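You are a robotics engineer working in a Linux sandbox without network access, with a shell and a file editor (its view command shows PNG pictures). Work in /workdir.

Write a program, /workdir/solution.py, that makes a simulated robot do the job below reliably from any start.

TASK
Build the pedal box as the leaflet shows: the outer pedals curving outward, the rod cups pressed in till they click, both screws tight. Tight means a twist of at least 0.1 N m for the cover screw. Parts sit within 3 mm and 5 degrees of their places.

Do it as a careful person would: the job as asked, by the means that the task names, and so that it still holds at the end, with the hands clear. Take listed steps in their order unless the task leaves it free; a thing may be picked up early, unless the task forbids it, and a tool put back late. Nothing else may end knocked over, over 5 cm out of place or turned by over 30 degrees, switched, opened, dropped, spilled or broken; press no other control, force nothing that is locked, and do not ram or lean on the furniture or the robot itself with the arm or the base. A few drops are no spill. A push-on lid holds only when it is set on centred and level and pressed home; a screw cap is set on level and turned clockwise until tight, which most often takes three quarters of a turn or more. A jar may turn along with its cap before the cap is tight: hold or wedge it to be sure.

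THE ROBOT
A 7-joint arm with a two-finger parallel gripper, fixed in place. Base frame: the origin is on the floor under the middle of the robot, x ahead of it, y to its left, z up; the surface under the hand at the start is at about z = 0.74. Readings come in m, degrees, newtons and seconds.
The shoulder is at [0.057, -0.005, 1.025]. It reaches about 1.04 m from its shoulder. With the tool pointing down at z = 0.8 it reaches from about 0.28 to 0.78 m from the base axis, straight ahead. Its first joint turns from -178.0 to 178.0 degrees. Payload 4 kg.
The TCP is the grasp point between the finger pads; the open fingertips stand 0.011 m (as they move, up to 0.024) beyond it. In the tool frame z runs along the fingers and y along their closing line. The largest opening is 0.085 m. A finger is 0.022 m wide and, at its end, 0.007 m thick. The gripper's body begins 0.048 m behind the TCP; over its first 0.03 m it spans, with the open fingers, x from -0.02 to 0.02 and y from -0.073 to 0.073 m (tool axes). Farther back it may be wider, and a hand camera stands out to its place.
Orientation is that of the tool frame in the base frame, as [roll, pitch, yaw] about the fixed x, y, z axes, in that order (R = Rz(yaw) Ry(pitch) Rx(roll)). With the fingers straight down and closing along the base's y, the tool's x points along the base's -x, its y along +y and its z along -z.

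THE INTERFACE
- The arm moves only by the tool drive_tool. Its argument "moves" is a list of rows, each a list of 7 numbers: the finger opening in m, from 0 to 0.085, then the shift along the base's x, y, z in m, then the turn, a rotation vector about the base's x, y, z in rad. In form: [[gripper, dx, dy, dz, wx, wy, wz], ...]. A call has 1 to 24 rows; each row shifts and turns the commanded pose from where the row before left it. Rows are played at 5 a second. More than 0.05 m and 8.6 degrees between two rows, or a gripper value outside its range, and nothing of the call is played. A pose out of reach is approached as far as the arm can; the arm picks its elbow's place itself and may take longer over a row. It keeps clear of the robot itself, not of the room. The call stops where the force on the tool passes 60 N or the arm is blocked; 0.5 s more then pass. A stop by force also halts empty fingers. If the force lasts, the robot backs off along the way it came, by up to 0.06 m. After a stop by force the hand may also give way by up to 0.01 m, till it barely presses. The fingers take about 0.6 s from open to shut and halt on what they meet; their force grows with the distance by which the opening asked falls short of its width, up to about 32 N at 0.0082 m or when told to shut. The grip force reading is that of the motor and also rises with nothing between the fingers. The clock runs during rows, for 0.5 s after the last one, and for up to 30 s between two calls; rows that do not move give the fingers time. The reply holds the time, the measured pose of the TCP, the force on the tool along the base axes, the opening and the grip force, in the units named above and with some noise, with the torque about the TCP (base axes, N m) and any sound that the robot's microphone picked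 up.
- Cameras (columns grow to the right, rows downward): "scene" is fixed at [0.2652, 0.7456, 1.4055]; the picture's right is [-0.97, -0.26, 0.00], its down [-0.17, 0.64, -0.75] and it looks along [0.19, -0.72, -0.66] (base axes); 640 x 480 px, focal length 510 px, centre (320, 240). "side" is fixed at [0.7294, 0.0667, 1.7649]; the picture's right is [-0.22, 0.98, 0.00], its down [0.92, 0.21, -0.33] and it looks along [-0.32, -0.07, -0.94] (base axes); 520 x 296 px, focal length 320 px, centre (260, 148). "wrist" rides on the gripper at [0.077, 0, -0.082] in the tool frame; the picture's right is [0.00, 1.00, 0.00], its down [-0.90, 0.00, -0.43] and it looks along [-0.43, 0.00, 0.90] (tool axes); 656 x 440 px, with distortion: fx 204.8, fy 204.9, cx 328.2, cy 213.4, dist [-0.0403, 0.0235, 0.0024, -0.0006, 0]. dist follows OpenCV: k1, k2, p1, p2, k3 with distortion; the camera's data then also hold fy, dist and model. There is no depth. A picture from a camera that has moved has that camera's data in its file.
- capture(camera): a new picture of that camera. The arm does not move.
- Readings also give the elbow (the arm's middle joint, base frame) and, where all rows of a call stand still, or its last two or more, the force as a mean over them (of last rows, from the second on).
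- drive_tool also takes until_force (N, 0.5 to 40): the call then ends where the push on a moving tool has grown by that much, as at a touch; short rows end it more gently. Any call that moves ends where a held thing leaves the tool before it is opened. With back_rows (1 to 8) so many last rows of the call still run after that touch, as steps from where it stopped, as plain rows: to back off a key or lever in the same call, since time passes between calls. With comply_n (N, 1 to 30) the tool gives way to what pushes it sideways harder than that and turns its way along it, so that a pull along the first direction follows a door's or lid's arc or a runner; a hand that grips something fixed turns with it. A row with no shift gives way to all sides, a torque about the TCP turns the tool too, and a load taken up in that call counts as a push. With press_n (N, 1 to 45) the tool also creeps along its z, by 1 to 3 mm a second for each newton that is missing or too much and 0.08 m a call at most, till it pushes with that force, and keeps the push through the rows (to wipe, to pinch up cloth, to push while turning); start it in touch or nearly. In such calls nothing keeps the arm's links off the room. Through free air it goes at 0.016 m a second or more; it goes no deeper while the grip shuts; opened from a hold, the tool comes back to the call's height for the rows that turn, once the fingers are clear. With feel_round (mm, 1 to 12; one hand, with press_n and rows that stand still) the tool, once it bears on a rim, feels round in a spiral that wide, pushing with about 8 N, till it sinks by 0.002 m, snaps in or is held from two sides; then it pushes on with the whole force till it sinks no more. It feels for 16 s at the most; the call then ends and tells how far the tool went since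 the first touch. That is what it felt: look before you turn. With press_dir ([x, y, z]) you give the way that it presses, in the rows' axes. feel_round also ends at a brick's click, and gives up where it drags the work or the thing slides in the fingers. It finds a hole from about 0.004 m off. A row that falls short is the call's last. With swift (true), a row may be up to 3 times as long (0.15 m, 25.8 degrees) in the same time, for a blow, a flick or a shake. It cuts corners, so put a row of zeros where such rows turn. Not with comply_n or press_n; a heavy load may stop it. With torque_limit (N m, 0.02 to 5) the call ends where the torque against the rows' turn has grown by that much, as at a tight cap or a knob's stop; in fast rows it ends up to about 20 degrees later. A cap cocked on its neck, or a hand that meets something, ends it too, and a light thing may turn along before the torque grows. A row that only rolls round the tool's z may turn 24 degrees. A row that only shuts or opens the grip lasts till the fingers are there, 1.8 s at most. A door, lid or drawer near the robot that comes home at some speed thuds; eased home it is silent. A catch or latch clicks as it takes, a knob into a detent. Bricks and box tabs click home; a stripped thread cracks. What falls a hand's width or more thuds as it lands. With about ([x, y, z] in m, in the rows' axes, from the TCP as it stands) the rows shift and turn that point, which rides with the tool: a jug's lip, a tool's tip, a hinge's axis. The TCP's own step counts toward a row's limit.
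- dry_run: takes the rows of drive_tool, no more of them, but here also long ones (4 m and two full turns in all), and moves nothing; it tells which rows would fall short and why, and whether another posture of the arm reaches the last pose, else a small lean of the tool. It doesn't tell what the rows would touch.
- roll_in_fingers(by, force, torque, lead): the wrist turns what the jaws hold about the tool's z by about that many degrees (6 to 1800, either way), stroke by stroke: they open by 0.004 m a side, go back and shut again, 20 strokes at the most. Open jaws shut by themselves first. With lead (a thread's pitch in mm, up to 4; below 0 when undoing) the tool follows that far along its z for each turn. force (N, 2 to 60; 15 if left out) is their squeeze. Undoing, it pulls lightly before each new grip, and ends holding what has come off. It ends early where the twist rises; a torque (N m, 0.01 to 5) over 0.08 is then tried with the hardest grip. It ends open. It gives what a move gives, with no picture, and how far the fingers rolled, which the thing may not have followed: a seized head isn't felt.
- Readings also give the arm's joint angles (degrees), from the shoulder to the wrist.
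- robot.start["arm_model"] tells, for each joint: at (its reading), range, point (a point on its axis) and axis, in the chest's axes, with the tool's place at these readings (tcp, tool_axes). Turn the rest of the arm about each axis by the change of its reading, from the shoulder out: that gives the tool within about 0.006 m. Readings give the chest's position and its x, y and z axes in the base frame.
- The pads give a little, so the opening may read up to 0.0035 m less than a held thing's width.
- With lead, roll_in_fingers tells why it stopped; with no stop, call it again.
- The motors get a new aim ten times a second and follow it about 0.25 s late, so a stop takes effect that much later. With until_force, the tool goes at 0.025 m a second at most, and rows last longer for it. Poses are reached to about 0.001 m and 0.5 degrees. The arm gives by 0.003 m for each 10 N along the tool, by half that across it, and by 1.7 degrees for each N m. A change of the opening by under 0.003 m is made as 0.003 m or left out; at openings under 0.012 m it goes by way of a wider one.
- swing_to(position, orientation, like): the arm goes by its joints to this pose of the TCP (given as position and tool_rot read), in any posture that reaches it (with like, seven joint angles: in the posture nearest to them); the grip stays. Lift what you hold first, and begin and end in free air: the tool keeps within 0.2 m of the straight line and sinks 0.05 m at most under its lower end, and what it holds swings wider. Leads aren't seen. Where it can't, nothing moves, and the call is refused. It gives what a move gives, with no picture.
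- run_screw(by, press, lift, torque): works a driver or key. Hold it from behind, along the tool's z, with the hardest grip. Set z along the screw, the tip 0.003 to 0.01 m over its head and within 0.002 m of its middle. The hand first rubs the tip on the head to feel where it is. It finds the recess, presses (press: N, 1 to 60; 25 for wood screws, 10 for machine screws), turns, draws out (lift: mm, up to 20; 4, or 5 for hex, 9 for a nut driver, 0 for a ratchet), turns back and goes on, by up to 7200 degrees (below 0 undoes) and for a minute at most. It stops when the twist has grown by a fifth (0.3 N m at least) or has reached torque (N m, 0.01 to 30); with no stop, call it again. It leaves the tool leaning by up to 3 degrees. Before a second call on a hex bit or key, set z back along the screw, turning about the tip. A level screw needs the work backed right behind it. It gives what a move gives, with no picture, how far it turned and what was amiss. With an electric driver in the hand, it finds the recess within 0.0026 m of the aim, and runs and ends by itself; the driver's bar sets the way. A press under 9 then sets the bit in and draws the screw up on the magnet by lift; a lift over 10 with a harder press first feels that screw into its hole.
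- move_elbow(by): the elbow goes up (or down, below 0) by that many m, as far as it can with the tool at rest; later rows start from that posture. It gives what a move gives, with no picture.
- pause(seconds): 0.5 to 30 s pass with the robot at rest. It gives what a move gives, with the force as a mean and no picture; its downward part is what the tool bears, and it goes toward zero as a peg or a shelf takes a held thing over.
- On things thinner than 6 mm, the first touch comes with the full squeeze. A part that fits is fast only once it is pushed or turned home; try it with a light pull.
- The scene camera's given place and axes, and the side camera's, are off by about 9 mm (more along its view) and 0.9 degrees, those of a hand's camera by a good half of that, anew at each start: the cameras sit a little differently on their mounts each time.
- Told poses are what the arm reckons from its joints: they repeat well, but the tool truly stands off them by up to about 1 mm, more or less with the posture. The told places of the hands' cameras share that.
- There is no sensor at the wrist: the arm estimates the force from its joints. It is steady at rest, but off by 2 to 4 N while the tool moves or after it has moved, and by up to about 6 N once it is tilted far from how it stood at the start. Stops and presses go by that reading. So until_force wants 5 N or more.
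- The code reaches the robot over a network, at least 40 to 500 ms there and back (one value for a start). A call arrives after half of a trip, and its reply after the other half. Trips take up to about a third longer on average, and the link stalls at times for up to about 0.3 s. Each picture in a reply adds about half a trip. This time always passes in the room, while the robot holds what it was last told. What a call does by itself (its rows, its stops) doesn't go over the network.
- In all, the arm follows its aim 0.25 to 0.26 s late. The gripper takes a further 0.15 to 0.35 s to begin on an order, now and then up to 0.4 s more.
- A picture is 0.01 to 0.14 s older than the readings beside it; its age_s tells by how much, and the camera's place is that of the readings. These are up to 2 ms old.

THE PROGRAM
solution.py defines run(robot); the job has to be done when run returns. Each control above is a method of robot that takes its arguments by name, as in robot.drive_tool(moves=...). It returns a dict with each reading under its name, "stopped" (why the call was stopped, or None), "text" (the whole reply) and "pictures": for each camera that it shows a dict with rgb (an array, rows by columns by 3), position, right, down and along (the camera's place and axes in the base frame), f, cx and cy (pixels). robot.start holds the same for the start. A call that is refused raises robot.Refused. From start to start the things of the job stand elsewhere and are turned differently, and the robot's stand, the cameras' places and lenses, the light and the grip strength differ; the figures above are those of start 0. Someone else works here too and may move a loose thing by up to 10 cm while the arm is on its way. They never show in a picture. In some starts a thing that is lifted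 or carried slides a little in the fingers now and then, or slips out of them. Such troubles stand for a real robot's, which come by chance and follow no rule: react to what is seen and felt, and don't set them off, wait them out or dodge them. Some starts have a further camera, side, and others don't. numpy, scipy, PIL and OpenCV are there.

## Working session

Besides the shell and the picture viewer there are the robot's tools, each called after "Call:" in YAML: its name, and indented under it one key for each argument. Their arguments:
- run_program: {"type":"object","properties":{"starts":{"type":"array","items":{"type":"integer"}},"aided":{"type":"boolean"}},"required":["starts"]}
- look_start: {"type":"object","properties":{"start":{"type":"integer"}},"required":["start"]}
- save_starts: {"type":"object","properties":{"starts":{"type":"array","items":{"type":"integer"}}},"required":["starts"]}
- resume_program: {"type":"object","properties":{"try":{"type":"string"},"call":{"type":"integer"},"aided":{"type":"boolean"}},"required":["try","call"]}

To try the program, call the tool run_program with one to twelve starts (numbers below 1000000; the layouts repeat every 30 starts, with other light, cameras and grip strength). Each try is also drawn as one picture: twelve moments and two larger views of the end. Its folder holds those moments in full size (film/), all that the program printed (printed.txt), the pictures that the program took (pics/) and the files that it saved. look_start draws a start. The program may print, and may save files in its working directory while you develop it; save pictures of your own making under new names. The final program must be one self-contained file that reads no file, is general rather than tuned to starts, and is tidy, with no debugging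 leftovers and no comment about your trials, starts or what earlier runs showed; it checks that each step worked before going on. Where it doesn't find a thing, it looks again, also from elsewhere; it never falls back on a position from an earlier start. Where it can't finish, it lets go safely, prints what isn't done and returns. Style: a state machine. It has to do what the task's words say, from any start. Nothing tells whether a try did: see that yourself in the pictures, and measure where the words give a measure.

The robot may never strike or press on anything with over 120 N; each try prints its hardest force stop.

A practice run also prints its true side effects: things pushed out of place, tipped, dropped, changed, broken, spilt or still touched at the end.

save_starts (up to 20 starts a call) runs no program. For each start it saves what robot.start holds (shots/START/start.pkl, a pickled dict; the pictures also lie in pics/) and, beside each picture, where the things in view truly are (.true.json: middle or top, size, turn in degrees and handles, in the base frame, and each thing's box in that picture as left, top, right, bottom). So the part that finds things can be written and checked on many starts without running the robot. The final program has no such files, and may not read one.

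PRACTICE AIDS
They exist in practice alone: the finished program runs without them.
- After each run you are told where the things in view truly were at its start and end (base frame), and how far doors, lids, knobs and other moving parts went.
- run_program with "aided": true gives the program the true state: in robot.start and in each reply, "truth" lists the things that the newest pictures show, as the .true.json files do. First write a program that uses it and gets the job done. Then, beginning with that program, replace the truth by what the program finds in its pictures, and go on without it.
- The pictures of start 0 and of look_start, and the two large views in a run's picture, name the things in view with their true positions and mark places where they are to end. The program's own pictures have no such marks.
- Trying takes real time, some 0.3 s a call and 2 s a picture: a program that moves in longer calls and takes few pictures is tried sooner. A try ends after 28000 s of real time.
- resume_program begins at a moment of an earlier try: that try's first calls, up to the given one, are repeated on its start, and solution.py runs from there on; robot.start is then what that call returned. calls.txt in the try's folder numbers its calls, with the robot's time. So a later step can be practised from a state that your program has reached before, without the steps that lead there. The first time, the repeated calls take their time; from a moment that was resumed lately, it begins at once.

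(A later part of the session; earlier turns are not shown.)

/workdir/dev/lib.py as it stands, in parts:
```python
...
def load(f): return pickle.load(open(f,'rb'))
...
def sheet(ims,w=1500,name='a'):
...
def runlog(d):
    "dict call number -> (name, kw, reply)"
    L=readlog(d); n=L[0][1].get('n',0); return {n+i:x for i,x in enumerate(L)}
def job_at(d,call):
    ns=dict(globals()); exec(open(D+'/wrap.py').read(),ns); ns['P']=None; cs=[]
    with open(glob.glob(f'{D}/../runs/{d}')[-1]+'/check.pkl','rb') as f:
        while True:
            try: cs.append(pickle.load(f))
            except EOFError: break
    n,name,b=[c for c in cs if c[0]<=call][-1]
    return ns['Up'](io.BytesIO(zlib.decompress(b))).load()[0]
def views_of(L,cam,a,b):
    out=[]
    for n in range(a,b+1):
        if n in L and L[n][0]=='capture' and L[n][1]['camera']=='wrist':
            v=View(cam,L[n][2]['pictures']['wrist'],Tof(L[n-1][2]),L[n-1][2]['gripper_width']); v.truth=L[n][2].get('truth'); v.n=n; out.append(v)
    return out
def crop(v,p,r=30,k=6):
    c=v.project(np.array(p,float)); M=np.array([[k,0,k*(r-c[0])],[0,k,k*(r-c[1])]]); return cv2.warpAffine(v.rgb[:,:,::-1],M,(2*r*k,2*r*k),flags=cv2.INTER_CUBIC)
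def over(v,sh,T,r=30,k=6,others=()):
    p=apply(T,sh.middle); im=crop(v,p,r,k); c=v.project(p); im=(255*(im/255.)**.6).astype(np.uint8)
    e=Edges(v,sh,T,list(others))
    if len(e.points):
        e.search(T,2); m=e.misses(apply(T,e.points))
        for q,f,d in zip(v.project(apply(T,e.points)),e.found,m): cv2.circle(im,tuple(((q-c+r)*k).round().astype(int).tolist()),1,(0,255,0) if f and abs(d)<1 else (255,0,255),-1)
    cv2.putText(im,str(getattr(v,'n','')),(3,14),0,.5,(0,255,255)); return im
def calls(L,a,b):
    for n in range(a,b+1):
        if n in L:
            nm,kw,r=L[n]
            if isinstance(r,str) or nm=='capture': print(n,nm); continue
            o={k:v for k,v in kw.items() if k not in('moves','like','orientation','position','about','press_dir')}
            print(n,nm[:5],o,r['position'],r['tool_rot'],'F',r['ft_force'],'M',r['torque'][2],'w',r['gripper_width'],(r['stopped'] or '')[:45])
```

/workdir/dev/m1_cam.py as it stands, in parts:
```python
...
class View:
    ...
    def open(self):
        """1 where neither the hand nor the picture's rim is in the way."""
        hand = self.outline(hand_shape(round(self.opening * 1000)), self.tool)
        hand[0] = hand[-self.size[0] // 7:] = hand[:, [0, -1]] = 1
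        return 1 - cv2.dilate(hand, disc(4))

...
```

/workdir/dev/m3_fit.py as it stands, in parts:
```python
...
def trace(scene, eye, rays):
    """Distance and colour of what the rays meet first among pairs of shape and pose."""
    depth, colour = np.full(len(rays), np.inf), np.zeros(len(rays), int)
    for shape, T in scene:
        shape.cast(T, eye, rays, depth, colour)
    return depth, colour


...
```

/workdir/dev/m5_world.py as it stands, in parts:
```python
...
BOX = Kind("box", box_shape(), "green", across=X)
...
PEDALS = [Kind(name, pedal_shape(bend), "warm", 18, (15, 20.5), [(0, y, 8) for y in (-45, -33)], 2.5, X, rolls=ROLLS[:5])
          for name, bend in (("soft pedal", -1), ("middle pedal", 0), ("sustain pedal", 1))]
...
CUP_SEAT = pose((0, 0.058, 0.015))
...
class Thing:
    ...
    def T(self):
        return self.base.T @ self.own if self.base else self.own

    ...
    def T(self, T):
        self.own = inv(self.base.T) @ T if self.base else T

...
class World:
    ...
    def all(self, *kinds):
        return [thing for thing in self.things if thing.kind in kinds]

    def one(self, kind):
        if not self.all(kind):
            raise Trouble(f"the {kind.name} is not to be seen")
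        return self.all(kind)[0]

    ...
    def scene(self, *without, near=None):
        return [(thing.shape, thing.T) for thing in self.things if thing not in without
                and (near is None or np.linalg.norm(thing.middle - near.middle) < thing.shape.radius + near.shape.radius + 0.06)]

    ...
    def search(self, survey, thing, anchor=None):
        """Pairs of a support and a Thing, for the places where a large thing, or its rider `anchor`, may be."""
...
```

View /workdir/tmp/a.png

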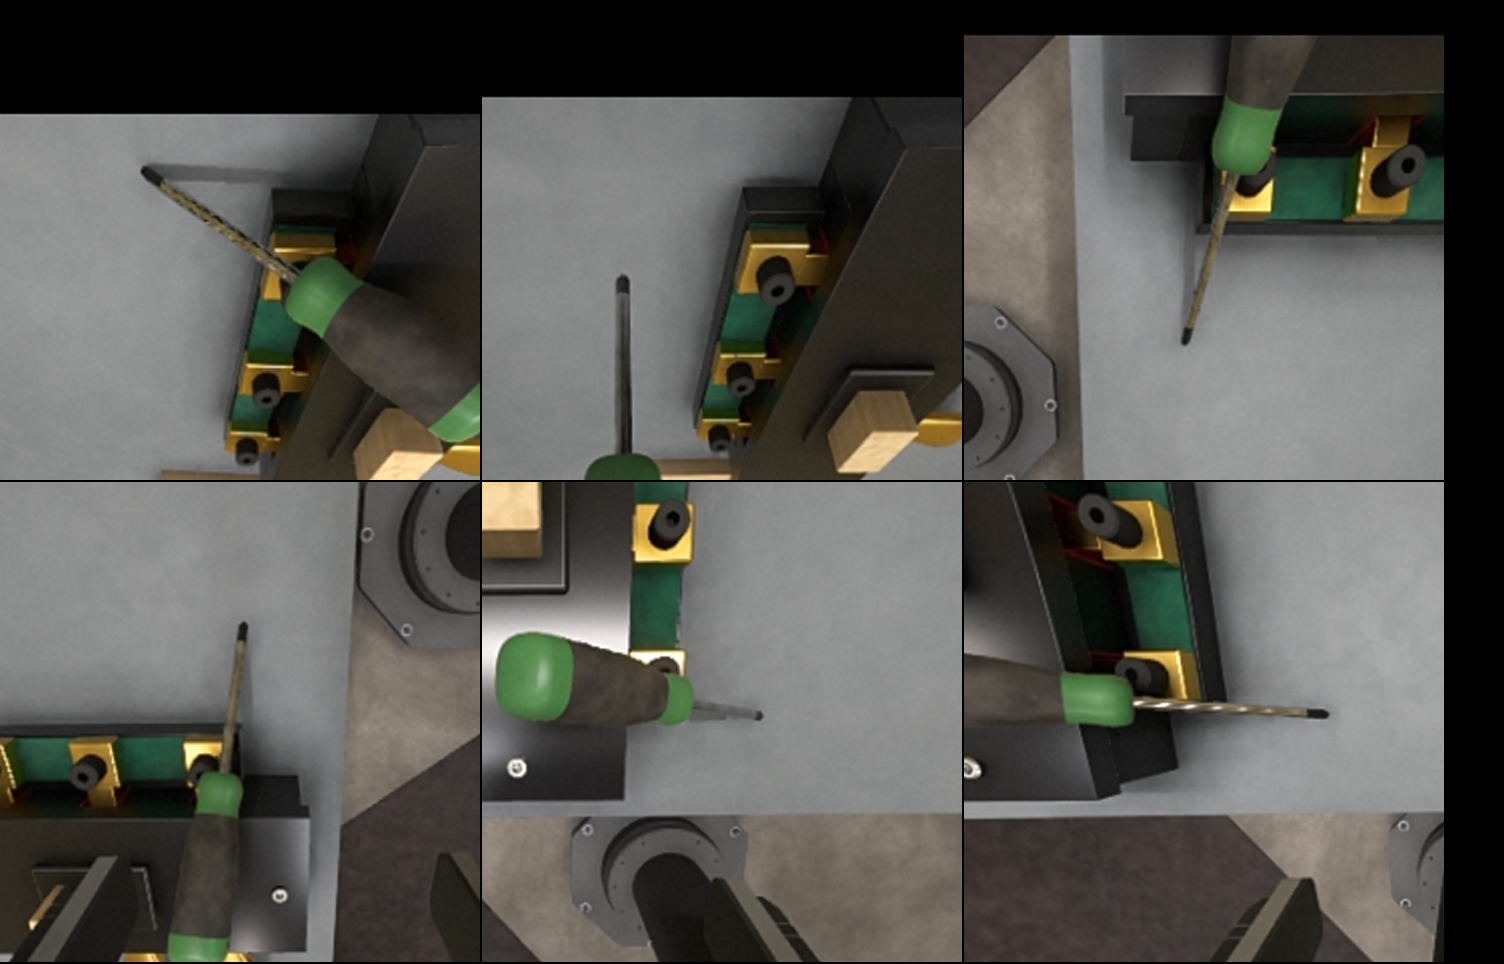

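```bash
cd /workdir; sed -n '/TAKE rod cup/,/TAKE cover/p' runs/034_start136/trace.txt | grep -v "== " | cut -c1-130 | awk '/lower/{n++; if(n>3) next} !/lower/{n=0} {print}' | head -75
```

```text
[501 741s] TAKE rod cup at [0.419, 0.354, 0.749] (197,35,0) c3/5
[513 757s]   confirm True moved[0.3, 0.1, 0.0] up0.00 err[2, 1, 0] tilt90
[522 772s]   load 0.7 d[0.7, -0.0, -0.3] r[-0.0, -0.6, -0.0] err[4, 1, 0] tilt89
[522 772s]   took (196,35,0) w12.5 c3
[529 781s]   load 0.51 d[0.0, 0.0, 0.0] r[0.0, 0.0, 0.0] err[3, 0, 2] tilt54
[529 781s]   box 0.45 moved[-0.3, 0.0] err[1, 0, 0] tilt0
[536 794s]   load None d[0.0, 0.0, 0.0] r[0.0, 0.0, 0.0] err[1, -1, 3] tilt1
[542 802s]   lower 4.1 (315,-56,0) F[-1.5, -2.4, 0.6]
[549 811s]   lower 4.3 (315,-56,0) F[0.5, -3.2, 2.4]
[557 821s]   lower 4.3 (315,-56,0) F[-0.7, -1.5, 2.5]
[635 919s] TROUBLE the rod cup does not go into its seat
[636 920s]  down at [0.416, 0.353, 0.749]
[644 934s]   load 0.64 d[0.5, -0.0, -0.0] r[-0.0, -1.5, -0.0] err[4, 1, 2] tilt81
[648 941s]   lower 1.7 (196,33,0) F[2.8, -0.9, 0.8]
[710 1022s] stock missing [] cpu 133
[710 1022s] TAKE rod cup at [0.419, 0.354, 0.749] (195,35,0) c3/4
[723 1051s]   confirm True moved[0.2, 0.1, 0.0] up0.00 err[1, 1, 0] tilt90
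[738 1079s]   load 0.59 d[2.3, -0.2, 1.8] r[0.1, -1.3, -0.1] err[0, -1, 0] tilt90
[738 1079s]   took (17,-35,0) w12.5 c3
[747 1096s]   load 0.23 d[0.0, 0.0, 0.0] r[0.0, 0.0, 0.0] err[2, -1, -1] tilt3
[747 1096s]   box 0.34 moved[-0.4, -0.3] err[1, 1, 0] tilt0
[750 1099s]   load 0.29 d[0.0, 0.0, 0.0] r[0.0, 0.0, 0.0] err[2, 0, -1] tilt3
[754 1105s]   lower 0.9 (119,54,0) F[0.9, -2.0, 3.1]
[756 1109s]    heard: snap
[765 1119s]   sits 0.67 d[0.1, 0.5, 0.1] err[1, -1, -2] tilt0
[765 1119s] TAKE rod cup at [0.606, -0.123, 0.749] (169,-45,0) c4/4
[787 1166s]   confirm True moved[-1.3, -0.8, 0.0] up0.00 err[0, -1, 0] tilt90
[800 1187s]   load 0.44 d[0.3, -0.1, 0.6] r[0.0, 1.1, -0.0] err[0, 0, 0] tilt90
[800 1187s]   took (170,-45,0) w12.5 c3
[811 1207s]   load 0.32 d[0.0, 0.0, 0.0] r[0.0, 0.0, 0.0] err[2, 0, 0] tilt1
[811 1207s]   box 0.41 moved[0.6, 0.1] err[2, 0, 0] tilt0
[814 1210s]   load 0.43 d[0.9, 0.0, 0.5] r[-0.0, -0.5, 0.0] err[2, -1, -1] tilt2
[819 1216s]   lower 8.2 (134,46,0) F[-1.0, -2.0, 2.9]
[825 1222s]   lower 8.6 (135,46,1) F[-0.3, -3.5, 3.4]
[831 1228s]   lower 8.4 (134,46,0) F[-0.9, -3.8, 1.9]
[892 1291s] TROUBLE the rod cup does not go into its seat
[893 1292s]  down at [0.608, -0.125, 0.749]
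[899 1306s]   load 1.0 d[-0.8, 0.0, -0.5] r[-0.0, -1.2, 0.0] err[0, -1, 1] tilt89
[903 1314s]   lower 0.7 (170,-46,0) F[1.1, -0.4, 1.9]
[965 1401s] stock missing [] cpu 146
[965 1401s] TAKE rod cup at [0.606, -0.123, 0.749] (169,-45,0) c3/5
[981 1430s]   confirm True moved[-0.8, 0.7, 0.0] up0.00 err[0, 0, 0] tilt90
[994 1449s]   load 0.46 d[0.7, -0.1, 1.0] r[0.1, 1.2, -0.1] err[0, 0, 0] tilt90
[994 1449s]   took (170,-45,0) w12.5 c7
[1005 1467s]   load 0.48 d[1.2, -0.2, 0.7] r[0.0, -0.3, -0.0] err[1, 1, -2] tilt2
[1005 1467s]   box 0.42 moved[-0.1, -0.6] err[2, 0, 0] tilt0
[1008 1471s]   load 0.38 d[0.0, 0.0, 0.0] r[0.0, 0.0, 0.0] err[2, 0, -1] tilt1
[1013 1478s]   lower 6.9 (149,46,0) F[-0.2, -1.0, 0.5]
[1019 1484s]   lower 6.7 (149,46,0) F[-1.1, -1.5, 1.3]
[1025 1491s]   lower 6.8 (149,46,0) F[0.8, -1.6, 0.5]
[1086 1557s] TROUBLE the rod cup does not go into its seat
[1087 1558s]  down at [0.609, -0.123, 0.749]
[1093 1572s]   load 0.93 d[-1.0, -0.0, -0.6] r[0.0, -1.4, -0.0] err[0, -1, 1] tilt87
[1098 1580s]   lower 1.3 (170,-45,0) F[-0.1, -0.4, 1.8]
[1160 1668s] stock missing [] cpu 158
[1160 1668s] TAKE rod cup at [0.544, 0.386, 0.749] (336,-10,0) c1/2
[1174 1707s]   confirm True moved[-0.6, -0.4, 0.0] up0.00 err[1, 1, 0] tilt90
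[1184 1722s]   load 0.7 d[-0.5, 0.0, 0.3] r[-0.0, 1.3, 0.0] err[0, 0, -1] tilt90
[1184 1722s]   took (337,0,0) w12.5 c0
[1184 1722s]  down at [0.544, 0.384, 0.749]
[1190 1735s]   load 0.76 d[-0.3, 0.0, 0.3] r[0.0, 1.0, -0.0] err[2, 1, -1] tilt89
[1194 1742s]   lower -1.0 (160,2,0) F[1.6, -1.7, 0.9]
[1196 1745s] TAKE rod cup at [0.541, 0.385, 0.749] (160,-55,0) c2/3
[1208 1762s]   confirm True moved[-1.1, -0.2, 0.0] up0.00 err[0, 0, 0] tilt90
[1217 1776s]   load 0.68 d[0.9, 0.2, 1.4] r[-0.1, 0.1, 0.1] err[1, -1, 0] tilt91
[1217 1776s]   took (161,-55,0) w12.0 c2
[1227 1790s]   load 0.43 d[0.0, 0.1, 0.1] r[-0.1, -0.2, 0.0] err[1, 0, -1] tilt1
[1227 1790s]   box 0.48 moved[-0.1, -0.0] err[1, 1, 0] tilt0
[1230 1794s]   load 0.5 d[0.7, 0.2, 0.6] r[-0.1, 0.1, 0.1] err[1, -1, -1] tilt1
[1235 1801s]   lower 7.0 (163,35,0) F[0.6, -1.4, 1.3]
[1241 1807s]   lower 7.0 (164,35,0) F[-0.5, -0.7, 0.2]
[1245 1812s]   lower 7.3 (164,35,0) F[-1.3, -0.8, 1.5]
[1306 1878s] TROUBLE the rod cup does not go into its seat
[1307 1879s]  down at [0.543, 0.384, 0.749]
[1314 1890s]   load 0.9 d[-1.0, -0.2, -0.6] r[0.1, -1.3, -0.0] err[0, -1, 2] tilt89
```

```bash
cd /workdir; grep -n "TROUBLE" runs/034_start138/trace.txt | cut -c1-120; awk '/TROUBLE the rod cup does not/{p=NR} {a[NR]=$0} END{for(i=p-24;i<=p;i++)print a[i]}' runs/034_start138/trace.txt | cut -c1-120; echo ...; sed -n '/TAKE screw at/,/TAKE screwdriver/p' runs/034_start138/trace.txt | grep -v "== " | cut -c1-120 | head -70
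```

```text
30:[189 296s] TROUBLE the fingers did not close on the felt
125:[711 1027s] TROUBLE the rod cup does not go into its seat
174:[1006 1431s] TROUBLE the fingertips do not come down on the cover beside the screw
180:[1082 1534s] TROUBLE the fingertips do not come down on the cover beside the screw
[579 854s]   took (34,0,0) w12.1 c3
[579 854s]  down at [0.6, 0.296, 0.749]
[583 861s]   load 0.33 d[0.0, 0.0, 0.0] r[0.0, 0.0, 0.0] err[1, -1, -1] tilt89
[587 868s]   lower -0.2 (140,0,-1) F[0.0, 1.5, 3.5]
[589 872s] TAKE rod cup at [0.597, 0.298, 0.749] (140,-55,0) c2/2
[602 888s]   confirm True moved[-2.7, -1.0, 0.0] up0.00 err[0, 0, 0] tilt90
[609 901s]   load 0.46 d[0.2, -0.0, 0.7] r[0.0, 0.4, -0.0] err[0, 0, -1] tilt90
[609 901s]   took (140,-55,0) w12.1 c2
[618 914s]   load 0.54 d[0.0, 0.0, 0.0] r[0.0, 0.0, 0.0] err[0, 0, 1] tilt2
[618 914s]   box 0.39 moved[0.1, 0.1] err[0, 0, 0] tilt0
[621 917s]   load None d[0.0, 0.0, 0.0] r[0.0, 0.0, 0.0] err[1, 0, 2] tilt3
[627 926s]   lower 4.9 (123,35,0) F[3.0, 0.1, 2.8]
[634 934s]   lower 4.8 (123,35,0) F[3.7, -0.2, 1.4]
[641 943s]   lower 5.0 (124,35,0) F[2.3, -1.5, 3.7]
[648 952s]   lower 4.5 (123,35,0) F[-0.6, -0.7, 4.4]
[656 962s]   lower 5.2 (124,35,0) F[3.6, -0.1, 2.5]
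[663 971s]   lower 4.4 (123,36,0) F[-1.6, -2.0, 2.7]
[670 979s]   lower 11.4 (124,35,1) F[0.3, 0.0, 2.6]
[676 986s]   lower 11.0 (124,36,0) F[-0.6, -0.7, 2.2]
[684 995s]   lower 5.2 (123,35,0) F[3.4, 0.0, 1.3]
[691 1005s]   lower 4.5 (123,35,1) F[0.7, 2.2, 2.1]
[698 1013s]   lower 11.1 (123,36,0) F[-0.8, -0.5, 3.1]
[704 1020s]   lower 10.9 (124,35,0) F[-0.1, -1.4, 1.9]
[710 1026s]   lower 11.3 (123,36,0) F[-0.8, -0.1, 2.7]
[711 1027s] TROUBLE the rod cup does not go into its seat
...
[883 1269s] TAKE screw at [0.686, -0.05, 0.744] (280,0,0) c0/3
[892 1281s]   confirm True moved[-0.1, 0.3, 0.0] up0.14 err[0, 1, 0] tilt82
[901 1295s]   load 0.77 d[1.1, 0.2, 0.0] r[-0.0, -0.0, 0.1] err[0, 1, -1] tilt81
[901 1295s]   took (282,0,0) w10.9 c0
[901 1295s]  down at [0.688, -0.072, 0.745]
[905 1301s]   load 0.84 d[-0.3, -0.2, -0.1] r[0.0, 0.2, -0.0] err[0, 0, 0] tilt81
[909 1308s]   lower -0.1 (220,0,0) F[-0.2, 0.0, 3.0]
[911 1312s] TAKE screw at [0.694, -0.067, 0.744] (220,-55,0) c2/2
[926 1334s]   confirm True moved[-0.8, 0.3, -0.0] up0.14 err[-1, 0, 0] tilt82
[935 1347s]   load 0.75 d[0.6, 0.2, 0.7] r[-0.1, 0.3, 0.1] err[0, 0, 0] tilt81
[935 1347s]   took (219,-55,0) w10.5 c2
[945 1362s]   load 0.33 d[0.0, 0.0, 0.0] r[0.0, 0.0, 0.0] err[1, 5, -1] tilt18
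[945 1362s]   box 0.67 moved[0.2, -0.4] err[1, 0, 0] tilt0
[948 1365s]   load 0.59 d[-0.8, -0.2, -0.6] r[0.0, 0.0, -0.0] err[0, 5, 1] tilt19
[953 1371s]   lower 11.1 (273,28,0) F[1.9, 1.6, 0.5]
[959 1378s]   lower 11.0 (273,28,0) F[1.2, 1.0, 1.1]
[965 1384s]   lower 10.8 (273,27,0) F[0.4, 0.5, 0.0]
[971 1390s]   lower 10.2 (273,27,0) F[1.0, 0.4, 0.6]
[978 1399s]   lower 8.1 (274,28,0) F[1.0, 1.9, -0.1]
[984 1406s]   lower 3.4 (273,28,0) F[2.1, 3.6, 5.1]
[994 1416s]   sits 0.34 d[0.8, -0.2, -1.3] err[-2, 9, -10] tilt83
[1001 1425s]   box 0.74 moved[0.3, -0.2] err[1, 0, 0] tilt0
[1006 1431s]   lower 7.1 (201,0,0) F[0.4, 0.3, 1.0]
[1006 1431s] TROUBLE the fingertips do not come down on the cover beside the screw
[1065 1506s] stock missing [] cpu 142
[1076 1527s]   box 0.77 moved[0.2, -0.2] err[0, 0, 0] tilt0
[1082 1534s]   lower 7.1 (201,0,0) F[-0.1, 1.2, 0.5]
[1082 1534s] TROUBLE the fingertips do not come down on the cover beside the screw
[1141 1611s] stock missing [] cpu 150
[1141 1611s] TAKE screw at [0.504, 0.183, 0.815] (94,-55,0) c5/5
[1151 1629s]   confirm True moved[0.1, -0.4, 0.0] up0.14 err[0, 1, -1] tilt83
[1160 1641s]   load 0.56 d[-0.5, -0.2, -0.6] r[-0.0, -0.0, 0.0] err[1, 0, -1] tilt83
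[1160 1641s]   took (94,-55,0) w10.9 c5
[1169 1652s]   load 0.54 d[0.4, 0.2, 0.3] r[-0.1, 0.2, 0.0] err[0, 0, -1] tilt1
[1169 1652s]   box 0.71 moved[-0.2, 0.1] err[0, 0, 0] tilt0
[1172 1656s]   load 0.56 d[0.4, -0.0, 0.2] r[-0.0, 0.2, 0.0] err[0, 1, -1] tilt1
[1176 1661s]   lower -0.3 (78,27,-1) F[1.2, -0.2, 0.1]
[1184 1669s]   sits 0.66 d[0.3, 0.1, 0.5] err[0, 0, 0] tilt0
[1192 1680s]   box 0.74 moved[1.1, 0.1] err[1, 0, 0] tilt0
[1198 1688s]   lower 1.4 (201,0,0) F[1.4, 1.0, 1.3]
[1202 1757s]   roll 560.0 z0.8360 F[0.4, -0.2, 0.2]
[1207 1820s]   roll 442.0 z0.8365 F[2.3, 0.3, -0.6]
[1212 1866s]    stop: the twist at the wrist rose to the torque asked for
[1212 1866s]   roll 436.0 z0.8364 F[0.4, 0.8, 0.4]
[1220 1874s]   sits 0.41 d[-0.3, -0.1, 0.8] err[0, 0, 0] tilt0
[1220 1874s] TAKE screw at [0.708, 0.023, 0.744] (23,0,0) c3/4
[1230 1887s]   confirm True moved[-0.4, -0.6, 0.0] up0.14 err[-1, 0, 0] tilt82
[1239 1900s]   load 0.4 d[0.7, 0.0, -0.1] r[-0.0, -1.8, -0.0] err[-2, 0, 0] tilt83
[1239 1900s]   took (22,0,0) w10.5 c3
[1239 1900s]  down at [0.696, -0.072, 0.745]
[1242 1903s]   load 0.19 d[0.0, 0.0, 0.0] r[0.0, 0.0, 0.0] err[-2, 0, -1] tilt81
[1246 1909s]   lower -0.6 (40,-2,0) F[0.7, 1.4, 1.0]
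[1248 1912s] TAKE screw at [0.702, -0.067, 0.744] (220,-55,0) c3/2
[1268 1948s]   confirm True moved[1.6, 1.2, -0.0] up0.14 err[0, 0, 0] tilt82
[1279 1964s]   load 0.82 d[0.8, -0.5, 1.1] r[0.1, 0.3, -0.1] err[0, 1, 0] tilt81
[1279 1964s]   took (218,-55,0) w10.5 c6
[1289 1979s]   load 0.71 d[0.5, 0.3, 0.1] r[-0.1, 0.4, 0.1] err[0, 0, -1] tilt1
[1289 1979s]   box 0.79 moved[1.0, 0.9] err[1, 1, 0] tilt0
[1292 1982s]   load 0.88 d[-0.3, 0.0, -0.5] r[-0.1, 0.6, 0.1] err[0, 1, -1] tilt1
[1296 1988s]   lower -0.2 (258,28,0) F[1.1, 1.4, 0.7]
[1304 1996s]   sits 0.56 d[0.6, -0.2, 0.4] err[0, 0, 0] tilt0
[1314 2008s]   box 0.56 moved[0.2, -0.2] err[1, 0, 0] tilt0
[1318 2014s]   lower 1.4 (176,0,0) F[1.2, 0.9, 0.5]
[1322 2095s]   roll 708.0 z0.8361 F[-0.1, 1.4, -0.1]
[1327 2155s]   roll 720.0 z0.8361 F[0.1, 0.0, -1.1]
[1332 2182s]    stop: the twist at the wrist rose to the torque asked for
[1332 2182s]   roll 86.0 z0.8366 F[0.6, 1.0, 0.1]
[1340 2190s]   sits 0.37 d[-0.4, -0.3, 0.3] err[0, 1, 0] tilt0
[1340 2190s] TAKE screwdriver at [0.681, 0.347, 0.752] (264,-52,0) c0/2
```

```bash
cd /workdir; grep -n "lower\|TROUBLE\|snap\|TAKE\|sits" runs/034_start136/trace.txt | sed -n '/TAKE rod cup/,/TAKE cover/p' | awk '/lower/{printf "%s ", $4; next} {print ""; print}' | cut -c1-130; cd dev; cat > v.py <<'EOF'
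from lib import *
R='034_start136'; L=runlog(R); j=job_at(R,766)
calls(L,815,826)
V=views_of(L,j.arm.camera,500,1400)
ims=[]
for n in (522,536,750,814,1008,1230):
    v=next(v for v in V if v.n==n); ims.append((255*(crop(v,v.tool[:3,3],60,4)/255.)**.55).astype(np.uint8))
    print(n,[(t['name'][:7],t['centre'],t['yaw']) for t in v.truth if t['name'] in('rod cup','sostenuto pedal','soft pedal','sustain pedal') and t['centre'][1]<.25 and t['centre'][0]<.58], v.tool[:3,3])
sheet(ims)
for p in j.world.all(*PEDALS): print(p.kind.name,(p.T@CUP_SEAT)[:3,3])
EOF
python v.py
```

```text
83:[501 741s] TAKE rod cup at [0.419, 0.354, 0.749] (197,35,0) c3/5
4.1 4.3 4.3 7.0 4.6 4.8 10.7 4.4 4.5 4.4 5.0 4.7 10.8 
103:[635 919s] TROUBLE the rod cup does not go into its seat
1.7 
110:[710 1022s] TAKE rod cup at [0.419, 0.354, 0.749] (195,35,0) c3/4
0.9 
118:[756 1109s]    heard: snap

119:[765 1119s]   sits 0.67 d[0.1, 0.5, 0.1] err[1, -1, -2] tilt0

120:[765 1119s] TAKE rod cup at [0.606, -0.123, 0.749] (169,-45,0) c4/4
8.2 8.6 8.4 8.5 8.3 8.4 8.3 8.3 8.6 8.2 8.2 8.3 8.4 
140:[892 1291s] TROUBLE the rod cup does not go into its seat
0.7 
147:[965 1401s] TAKE rod cup at [0.606, -0.123, 0.749] (169,-45,0) c3/5
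6.9 6.7 6.8 6.7 6.7 6.9 7.0 6.7 6.9 6.9 6.7 6.7 7.1 
167:[1086 1557s] TROUBLE the rod cup does not go into its seat
1.3 
174:[1160 1668s] TAKE rod cup at [0.544, 0.386, 0.749] (336,-10,0) c1/2
-1.0 
181:[1196 1745s] TAKE rod cup at [0.541, 0.385, 0.749] (160,-55,0) c2/3
7.0 7.0 7.3 7.1 7.3 7.0 7.2 7.3 7.1 7.2 7.1 7.1 7.3 
201:[1306 1878s] TROUBLE the rod cup does not go into its seat
1.0 
208:[1385 1991s] TAKE rod cup at [0.54, 0.387, 0.749] (161,-55,0) c2/4
3.9 
216:[1433 2077s]    heard: snap

217:[1442 2087s]   sits 0.66 d[-0.3, 1.6, 0.9] err[-2, 2, -1] tilt0

218:[1442 2087s] TAKE rod cup at [0.606, -0.121, 0.749] (171,0,0) c0/3
0.3 
225:[1473 2137s] TAKE rod cup at [0.621, -0.05, 0.749] (220,-55,0) c3/2
5.6 
233:[1520 2207s]    heard: snap

234:[1529 2217s]   sits 0.69 d[-0.3, 1.0, -1.0] err[-2, 0, -2] tilt0

235:[1529 2217s] TAKE cover at [0.425, -0.081, 0.768] (181,0,0) c0/0
815 drive {'until_force': 9} [0.5513, 0.188, 0.8202] [179.2, 45.9, -46.0] F [-0.7, -3.5, 0.3] M -0.34 w 0.0176 
816 drive {} [0.5513, 0.188, 0.8202] [179.2, 45.9, -46.0] F [-1.0, -3.6, 0.2] M -0.38 w 0.0181 
817 drive {} [0.55, 0.1872, 0.8205] [179.6, 45.4, -46.3] F [0.6, -2.4, -0.8] M -0.26 w 0.0181 
818 drive {'until_force': 6} [0.5504, 0.1872, 0.8168] [179.6, 45.5, -46.3] F [0.9, -0.8, 3.5] M -0.06 w 0.0181 stopped in row 4: the force on the tool chang
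819 drive {'until_force': 6} [0.5509, 0.1871, 0.8163] [179.5, 46.1, -45.9] F [-1.0, -2.0, 2.9] M -0.3 w 0.0181 stopped in row 4: the force on the tool chang
820 drive {} [0.5507, 0.1871, 0.8196] [179.5, 46.0, -45.9] F [-0.6, -3.6, 0.8] M -0.47 w 0.0181 
821 drive {} [0.5505, 0.1872, 0.8208] [179.8, 45.6, -45.6] F [0.6, -3.8, 1.6] M -0.33 w 0.0181 
822 drive {} [0.5514, 0.1857, 0.8204] [179.8, 45.6, -45.7] F [0.3, -2.8, 0.3] M -0.27 w 0.0181 
823 drive {} [0.5508, 0.1862, 0.8196] [179.4, 46.1, -46.4] F [0.4, -3.6, -0.3] M -0.35 w 0.0181 
824 drive {'until_force': 6} [0.551, 0.1865, 0.8164] [178.8, 46.1, -46.8] F [0.1, -1.4, 3.0] M -0.11 w 0.0181 stopped in row 6: the force on the tool chang
825 drive {'until_force': 6} [0.5509, 0.1867, 0.8167] [179.1, 45.7, -46.1] F [-0.3, -3.5, 3.4] M -0.4 w 0.0181 stopped in row 3: the force on the tool chang
826 drive {} [0.5508, 0.1865, 0.8199] [179.1, 45.6, -46.0] F [-0.6, -3.7, -0.9] M -0.66 w 0.0181 
522 [('soft pe', [0.434, 0.206, 0.775], -91.0), ('sostenu', [0.434, 0.13, 0.775], -90.0), ('sustain', [0.434, 0.056, 0.775], -90.0)] [0.439  0.3594 0.8421]
536 [('soft pe', [0.434, 0.206, 0.775], -91.0), ('sostenu', [0.434, 0.13, 0.775], -90.0), ('sustain', [0.434, 0.056, 0.775], -90.0), ('rod cup', [0.542, 0.131, 0.824], -178.0)] [0.5563 0.117  0.8471]
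750 [('soft pe', [0.434, 0.206, 0.775], -91.0), ('sostenu', [0.434, 0.132, 0.775], -90.0), ('sustain', [0.434, 0.056, 0.775], -90.0), ('rod cup', [0.541, 0.13, 0.828], 168.0)] [0.5517 0.1145 0.8513]
814 [('soft pe', [0.434, 0.206, 0.775], -91.0), ('sostenu', [0.434, 0.132, 0.775], -90.0), ('sustain', [0.434, 0.056, 0.775], -90.0), ('rod cup', [0.541, 0.131, 0.786], 167.0), ('rod cup', [0.537, 0.2, 0.827], -43.0)] [0.5512 0.1871 0.8495]
1008 [('soft pe', [0.434, 0.206, 0.775], -91.0), ('sostenu', [0.434, 0.132, 0.775], -90.0), ('sustain', [0.434, 0.056, 0.775], -90.0), ('rod cup', [0.541, 0.131, 0.786], 167.0), ('rod cup', [0.535, 0.199, 0.828], -19.0)] [0.5513 0.1899 0.8514]
1230 [('soft pe', [0.434, 0.206, 0.775], -91.0), ('sostenu', [0.434, 0.132, 0.775], -90.0), ('sustain', [0.434, 0.056, 0.775], -90.0), ('rod cup', [0.541, 0.131, 0.786], 167.0), ('rod cup', [0.537, 0.2, 0.827], 172.0)] [0.5522 0.1951 0.8526]
middle pedal [0.5431 0.1291 0.7825]
soft pedal [0.5407 0.2004 0.7833]
sustain pedal [0.5405 0.0612 0.7824]
```

View /workdir/tmp/a.png

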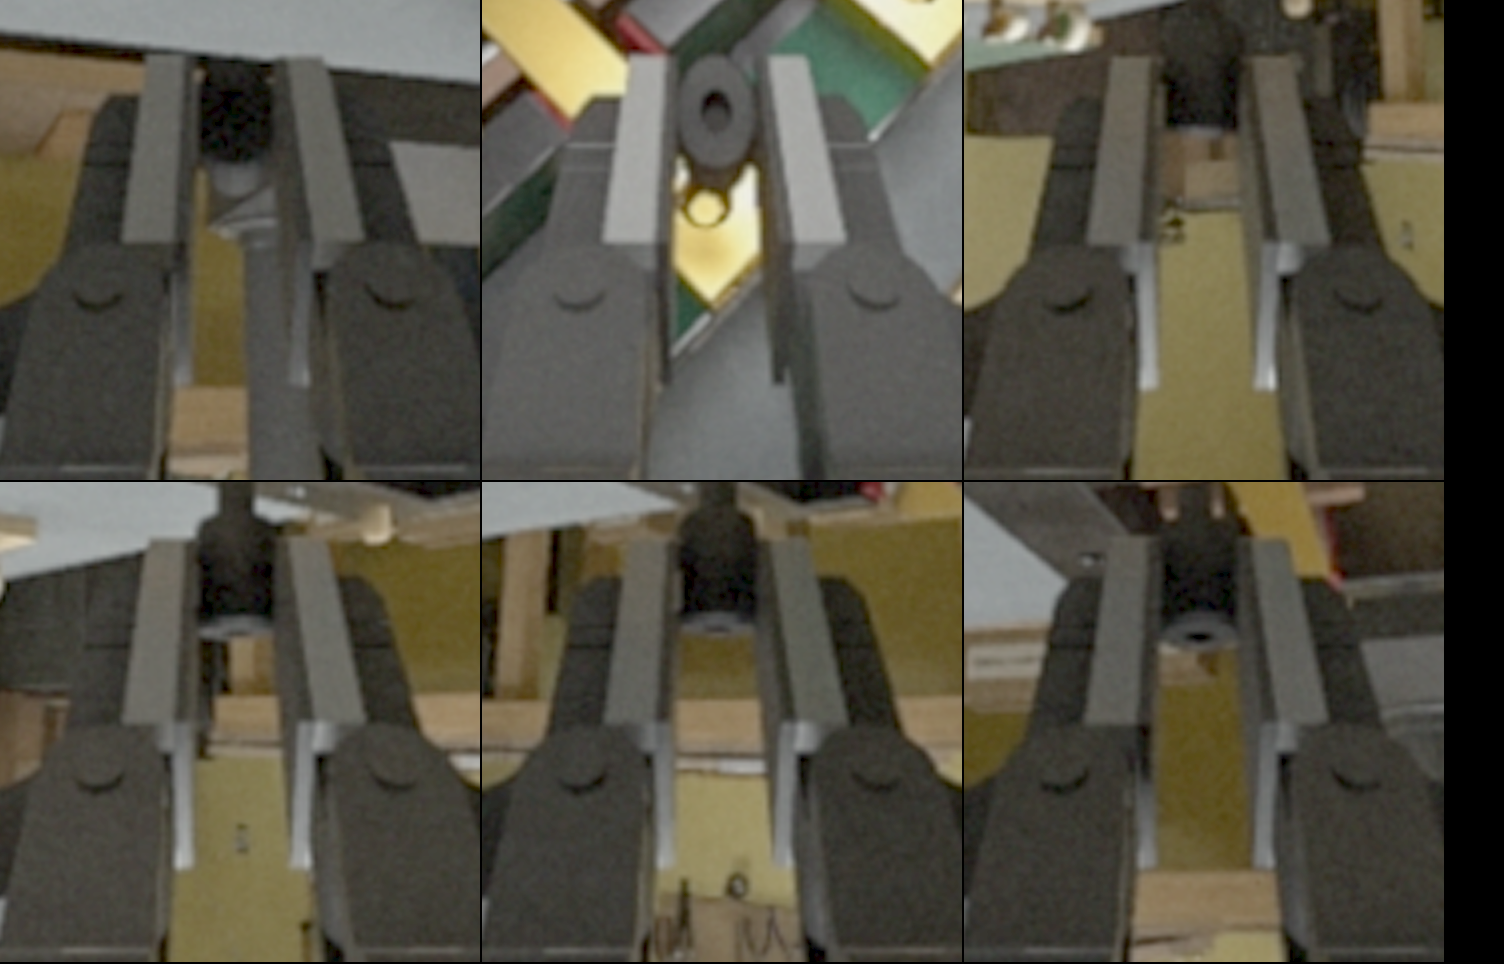

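```bash
cd /workdir/dev; cat > v.py <<'EOF'
from lib import *
R='034_start136'; L=runlog(R)
for n,m in ((635,536),(892,814),(1086,1008),(1306,1230),(1442,1424)):
    j=job_at(R,n); print(n,[(p.kind.name[:4],((p.T@CUP_SEAT)[:3,3]*1000).round(1).tolist(),((p.own[:3,3]-p.seat[:3,3])*1000).round(1).tolist()) for p in j.world.all(*PEDALS)[:2]], j.world.one(BOX).T[:2,3])
    if j.hand.load: print('   hold',(j.hand.load.hold[:3,3]*1000).round(1), j.hand.load.hold[:3,2].round(2))
j=job_at(R,892); V=views_of(L,j.arm.camera,800,1230); p=j.world.one(PEDALS[0]); ims=[]
for v in V:
    if v.n in (807,811,814,1005,1227) or 800<v.n<811: ims.append(over(v,p.shape,p.T,80,3,j.world.scene(p)))
sheet(ims); print(j.arm.camera.correction[:3,3])
EOF
python v.py
```

```text
635 [('midd', [542.9, 129.8, 781.8], [0.7, 1.2, -1.0]), ('soft', [540.7, 200.5, 783.3], [-0.5, -0.9, -0.3])] [0.4661 0.1305]
   hold [-8.6 -0.  28.5] [ 0.82 -0.   -0.57]
892 [('midd', [543.8, 129.5, 782.5], [-0.1, 1.6, -1.2]), ('soft', [538.8, 199.9, 780.6], [-0.2, -3.3, -2.1])] [0.4669 0.1303]
   hold [ 7.7 -0.1 31.5] [-0.71  0.   -0.7 ]
1086 [('midd', [543.4, 129.3, 782.5], [-0.1, 1.6, -1.2]), ('soft', [537.4, 198.8, 781.8], [0.3, -4.4, -1.5])] [0.4665 0.1302]
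   hold [ 8.3 -0.3 32.1] [-0.72  0.   -0.7 ]
1306 [('midd', [543.2, 129.7, 782.5], [-0.1, 1.6, -1.2]), ('soft', [537.5, 199.2, 781.7], [0.3, -4.2, -1.5])] [0.4663 0.1307]
   hold [ 5.   0.6 33.4] [-0.57 -0.01 -0.82]
1442 [('midd', [542.9, 130.1, 782.5], [-0.1, 1.6, -1.2]), ('soft', [540.4, 200.7, 781.9], [0.2, -1.0, -1.4])] [0.466  0.1312]
[-0.0031 -0.0005  0.008 ]
```

View /workdir/tmp/a.png

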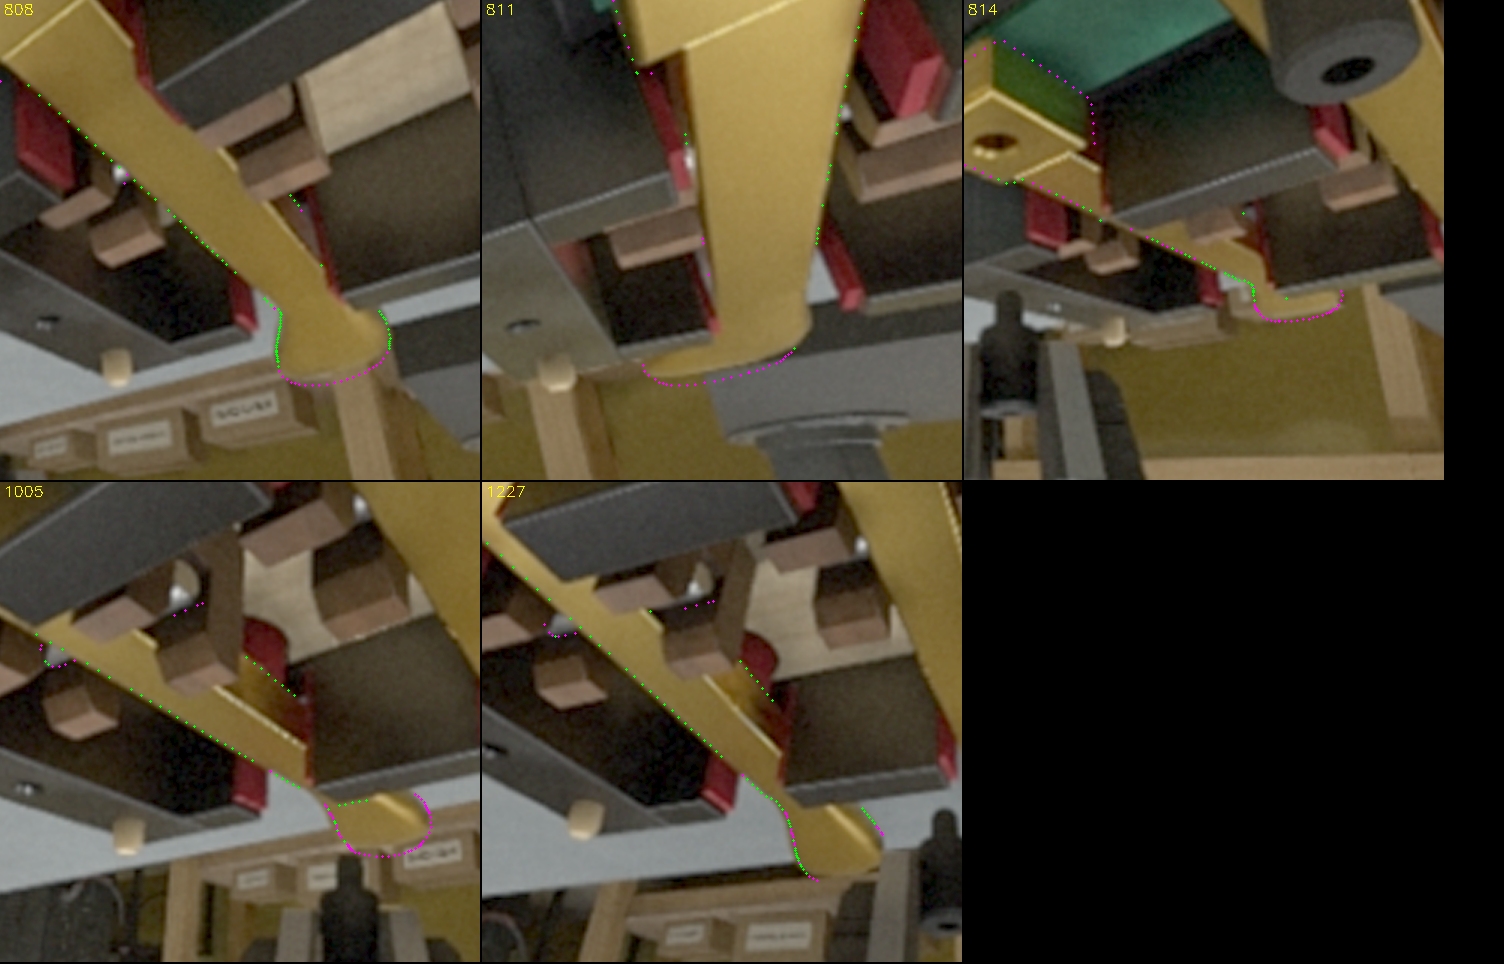

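```bash
cd /workdir/dev; cat > v.py <<'EOF'
import glob,re,collections
st=collections.defaultdict(list)
for d in sorted(glob.glob('../runs/03[024]_*')+glob.glob('../runs/029_*')):
    kind=None
    for l in open(d+'/trace.txt'):
        if m:=re.search(r'TAKE (.*?) at',l): kind=m[1].split()[-1]; hs=[]; box=False
        elif '  box ' in l and kind: box=True
        elif (m:=re.search(r'lower (\S+) (\S+)',l)) and kind and box: hs.append(float(m[1])); o=m[2]
        elif kind and box and ('sits' in l or 'TROUBLE' in l or 'snap' in l):
            if hs: st[kind].append((len(hs),'T' in l.split(']')[1][:3],d[-8:],o,hs))
            kind=None
for k,v in st.items():
    print(k,len(v),sorted(collections.Counter((n,t) for n,t,*_ in v).items()))
for x in st['cup']:
    if x[0]>1: print(x[2:])
EOF
python v.py
```

```text
felt 114 [((1, False), 110), ((2, False), 2), ((3, False), 1), ((5, False), 1)]
pedal 113 [((1, False), 110), ((2, False), 3)]
cup 113 [((1, False), 99), ((2, False), 1), ((3, False), 4), ((4, False), 1), ((6, False), 2), ((8, False), 1), ((13, True), 5)]
cover 35 [((1, False), 34), ((2, False), 1)]
screw 70 [((1, False), 69), ((6, False), 1)]
screwdriver 2 [((4, True), 2)]
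('_start11', '(154,35,0)', [7.8, 7.7, 7.5, 0.6])
('9_start8', '(135,36,0)', [5.5, 5.7, 3.8])
('_start17', '(89,51,0)', [6.7, 8.3, 2.0])
('_start24', '(119,34,-1)', [6.0, 6.0, -0.2])
('_start26', '(119,-55,0)', [3.4, 3.5, 9.8, 3.5, 8.1, 10.0, 8.5, 3.5])
('_start27', '(247,36,0)', [6.6, 1.9])
('start132', '(100,36,0)', [6.3, 6.6, 6.6, 6.5, 6.4, 5.1])
('start136', '(315,-56,0)', [4.1, 4.3, 4.3, 7.0, 4.6, 4.8, 10.7, 4.4, 4.5, 4.4, 5.0, 4.7, 10.8])
('start136', '(134,46,1)', [8.2, 8.6, 8.4, 8.5, 8.3, 8.4, 8.3, 8.3, 8.6, 8.2, 8.2, 8.3, 8.4])
('start136', '(149,46,0)', [6.9, 6.7, 6.8, 6.7, 6.7, 6.9, 7.0, 6.7, 6.9, 6.9, 6.7, 6.7, 7.1])
('start136', '(164,35,0)', [7.0, 7.0, 7.3, 7.1, 7.3, 7.0, 7.2, 7.3, 7.1, 7.2, 7.1, 7.1, 7.3])
('start137', '(105,35,0)', [6.8, 6.9, 5.3])
('start138', '(123,36,0)', [4.9, 4.8, 5.0, 4.5, 5.2, 4.4, 11.4, 11.0, 5.2, 4.5, 11.1, 10.9, 11.3])
('start139', '(134,45,0)', [4.4, 4.5, 4.5, 4.5, 4.5, 4.3])
```

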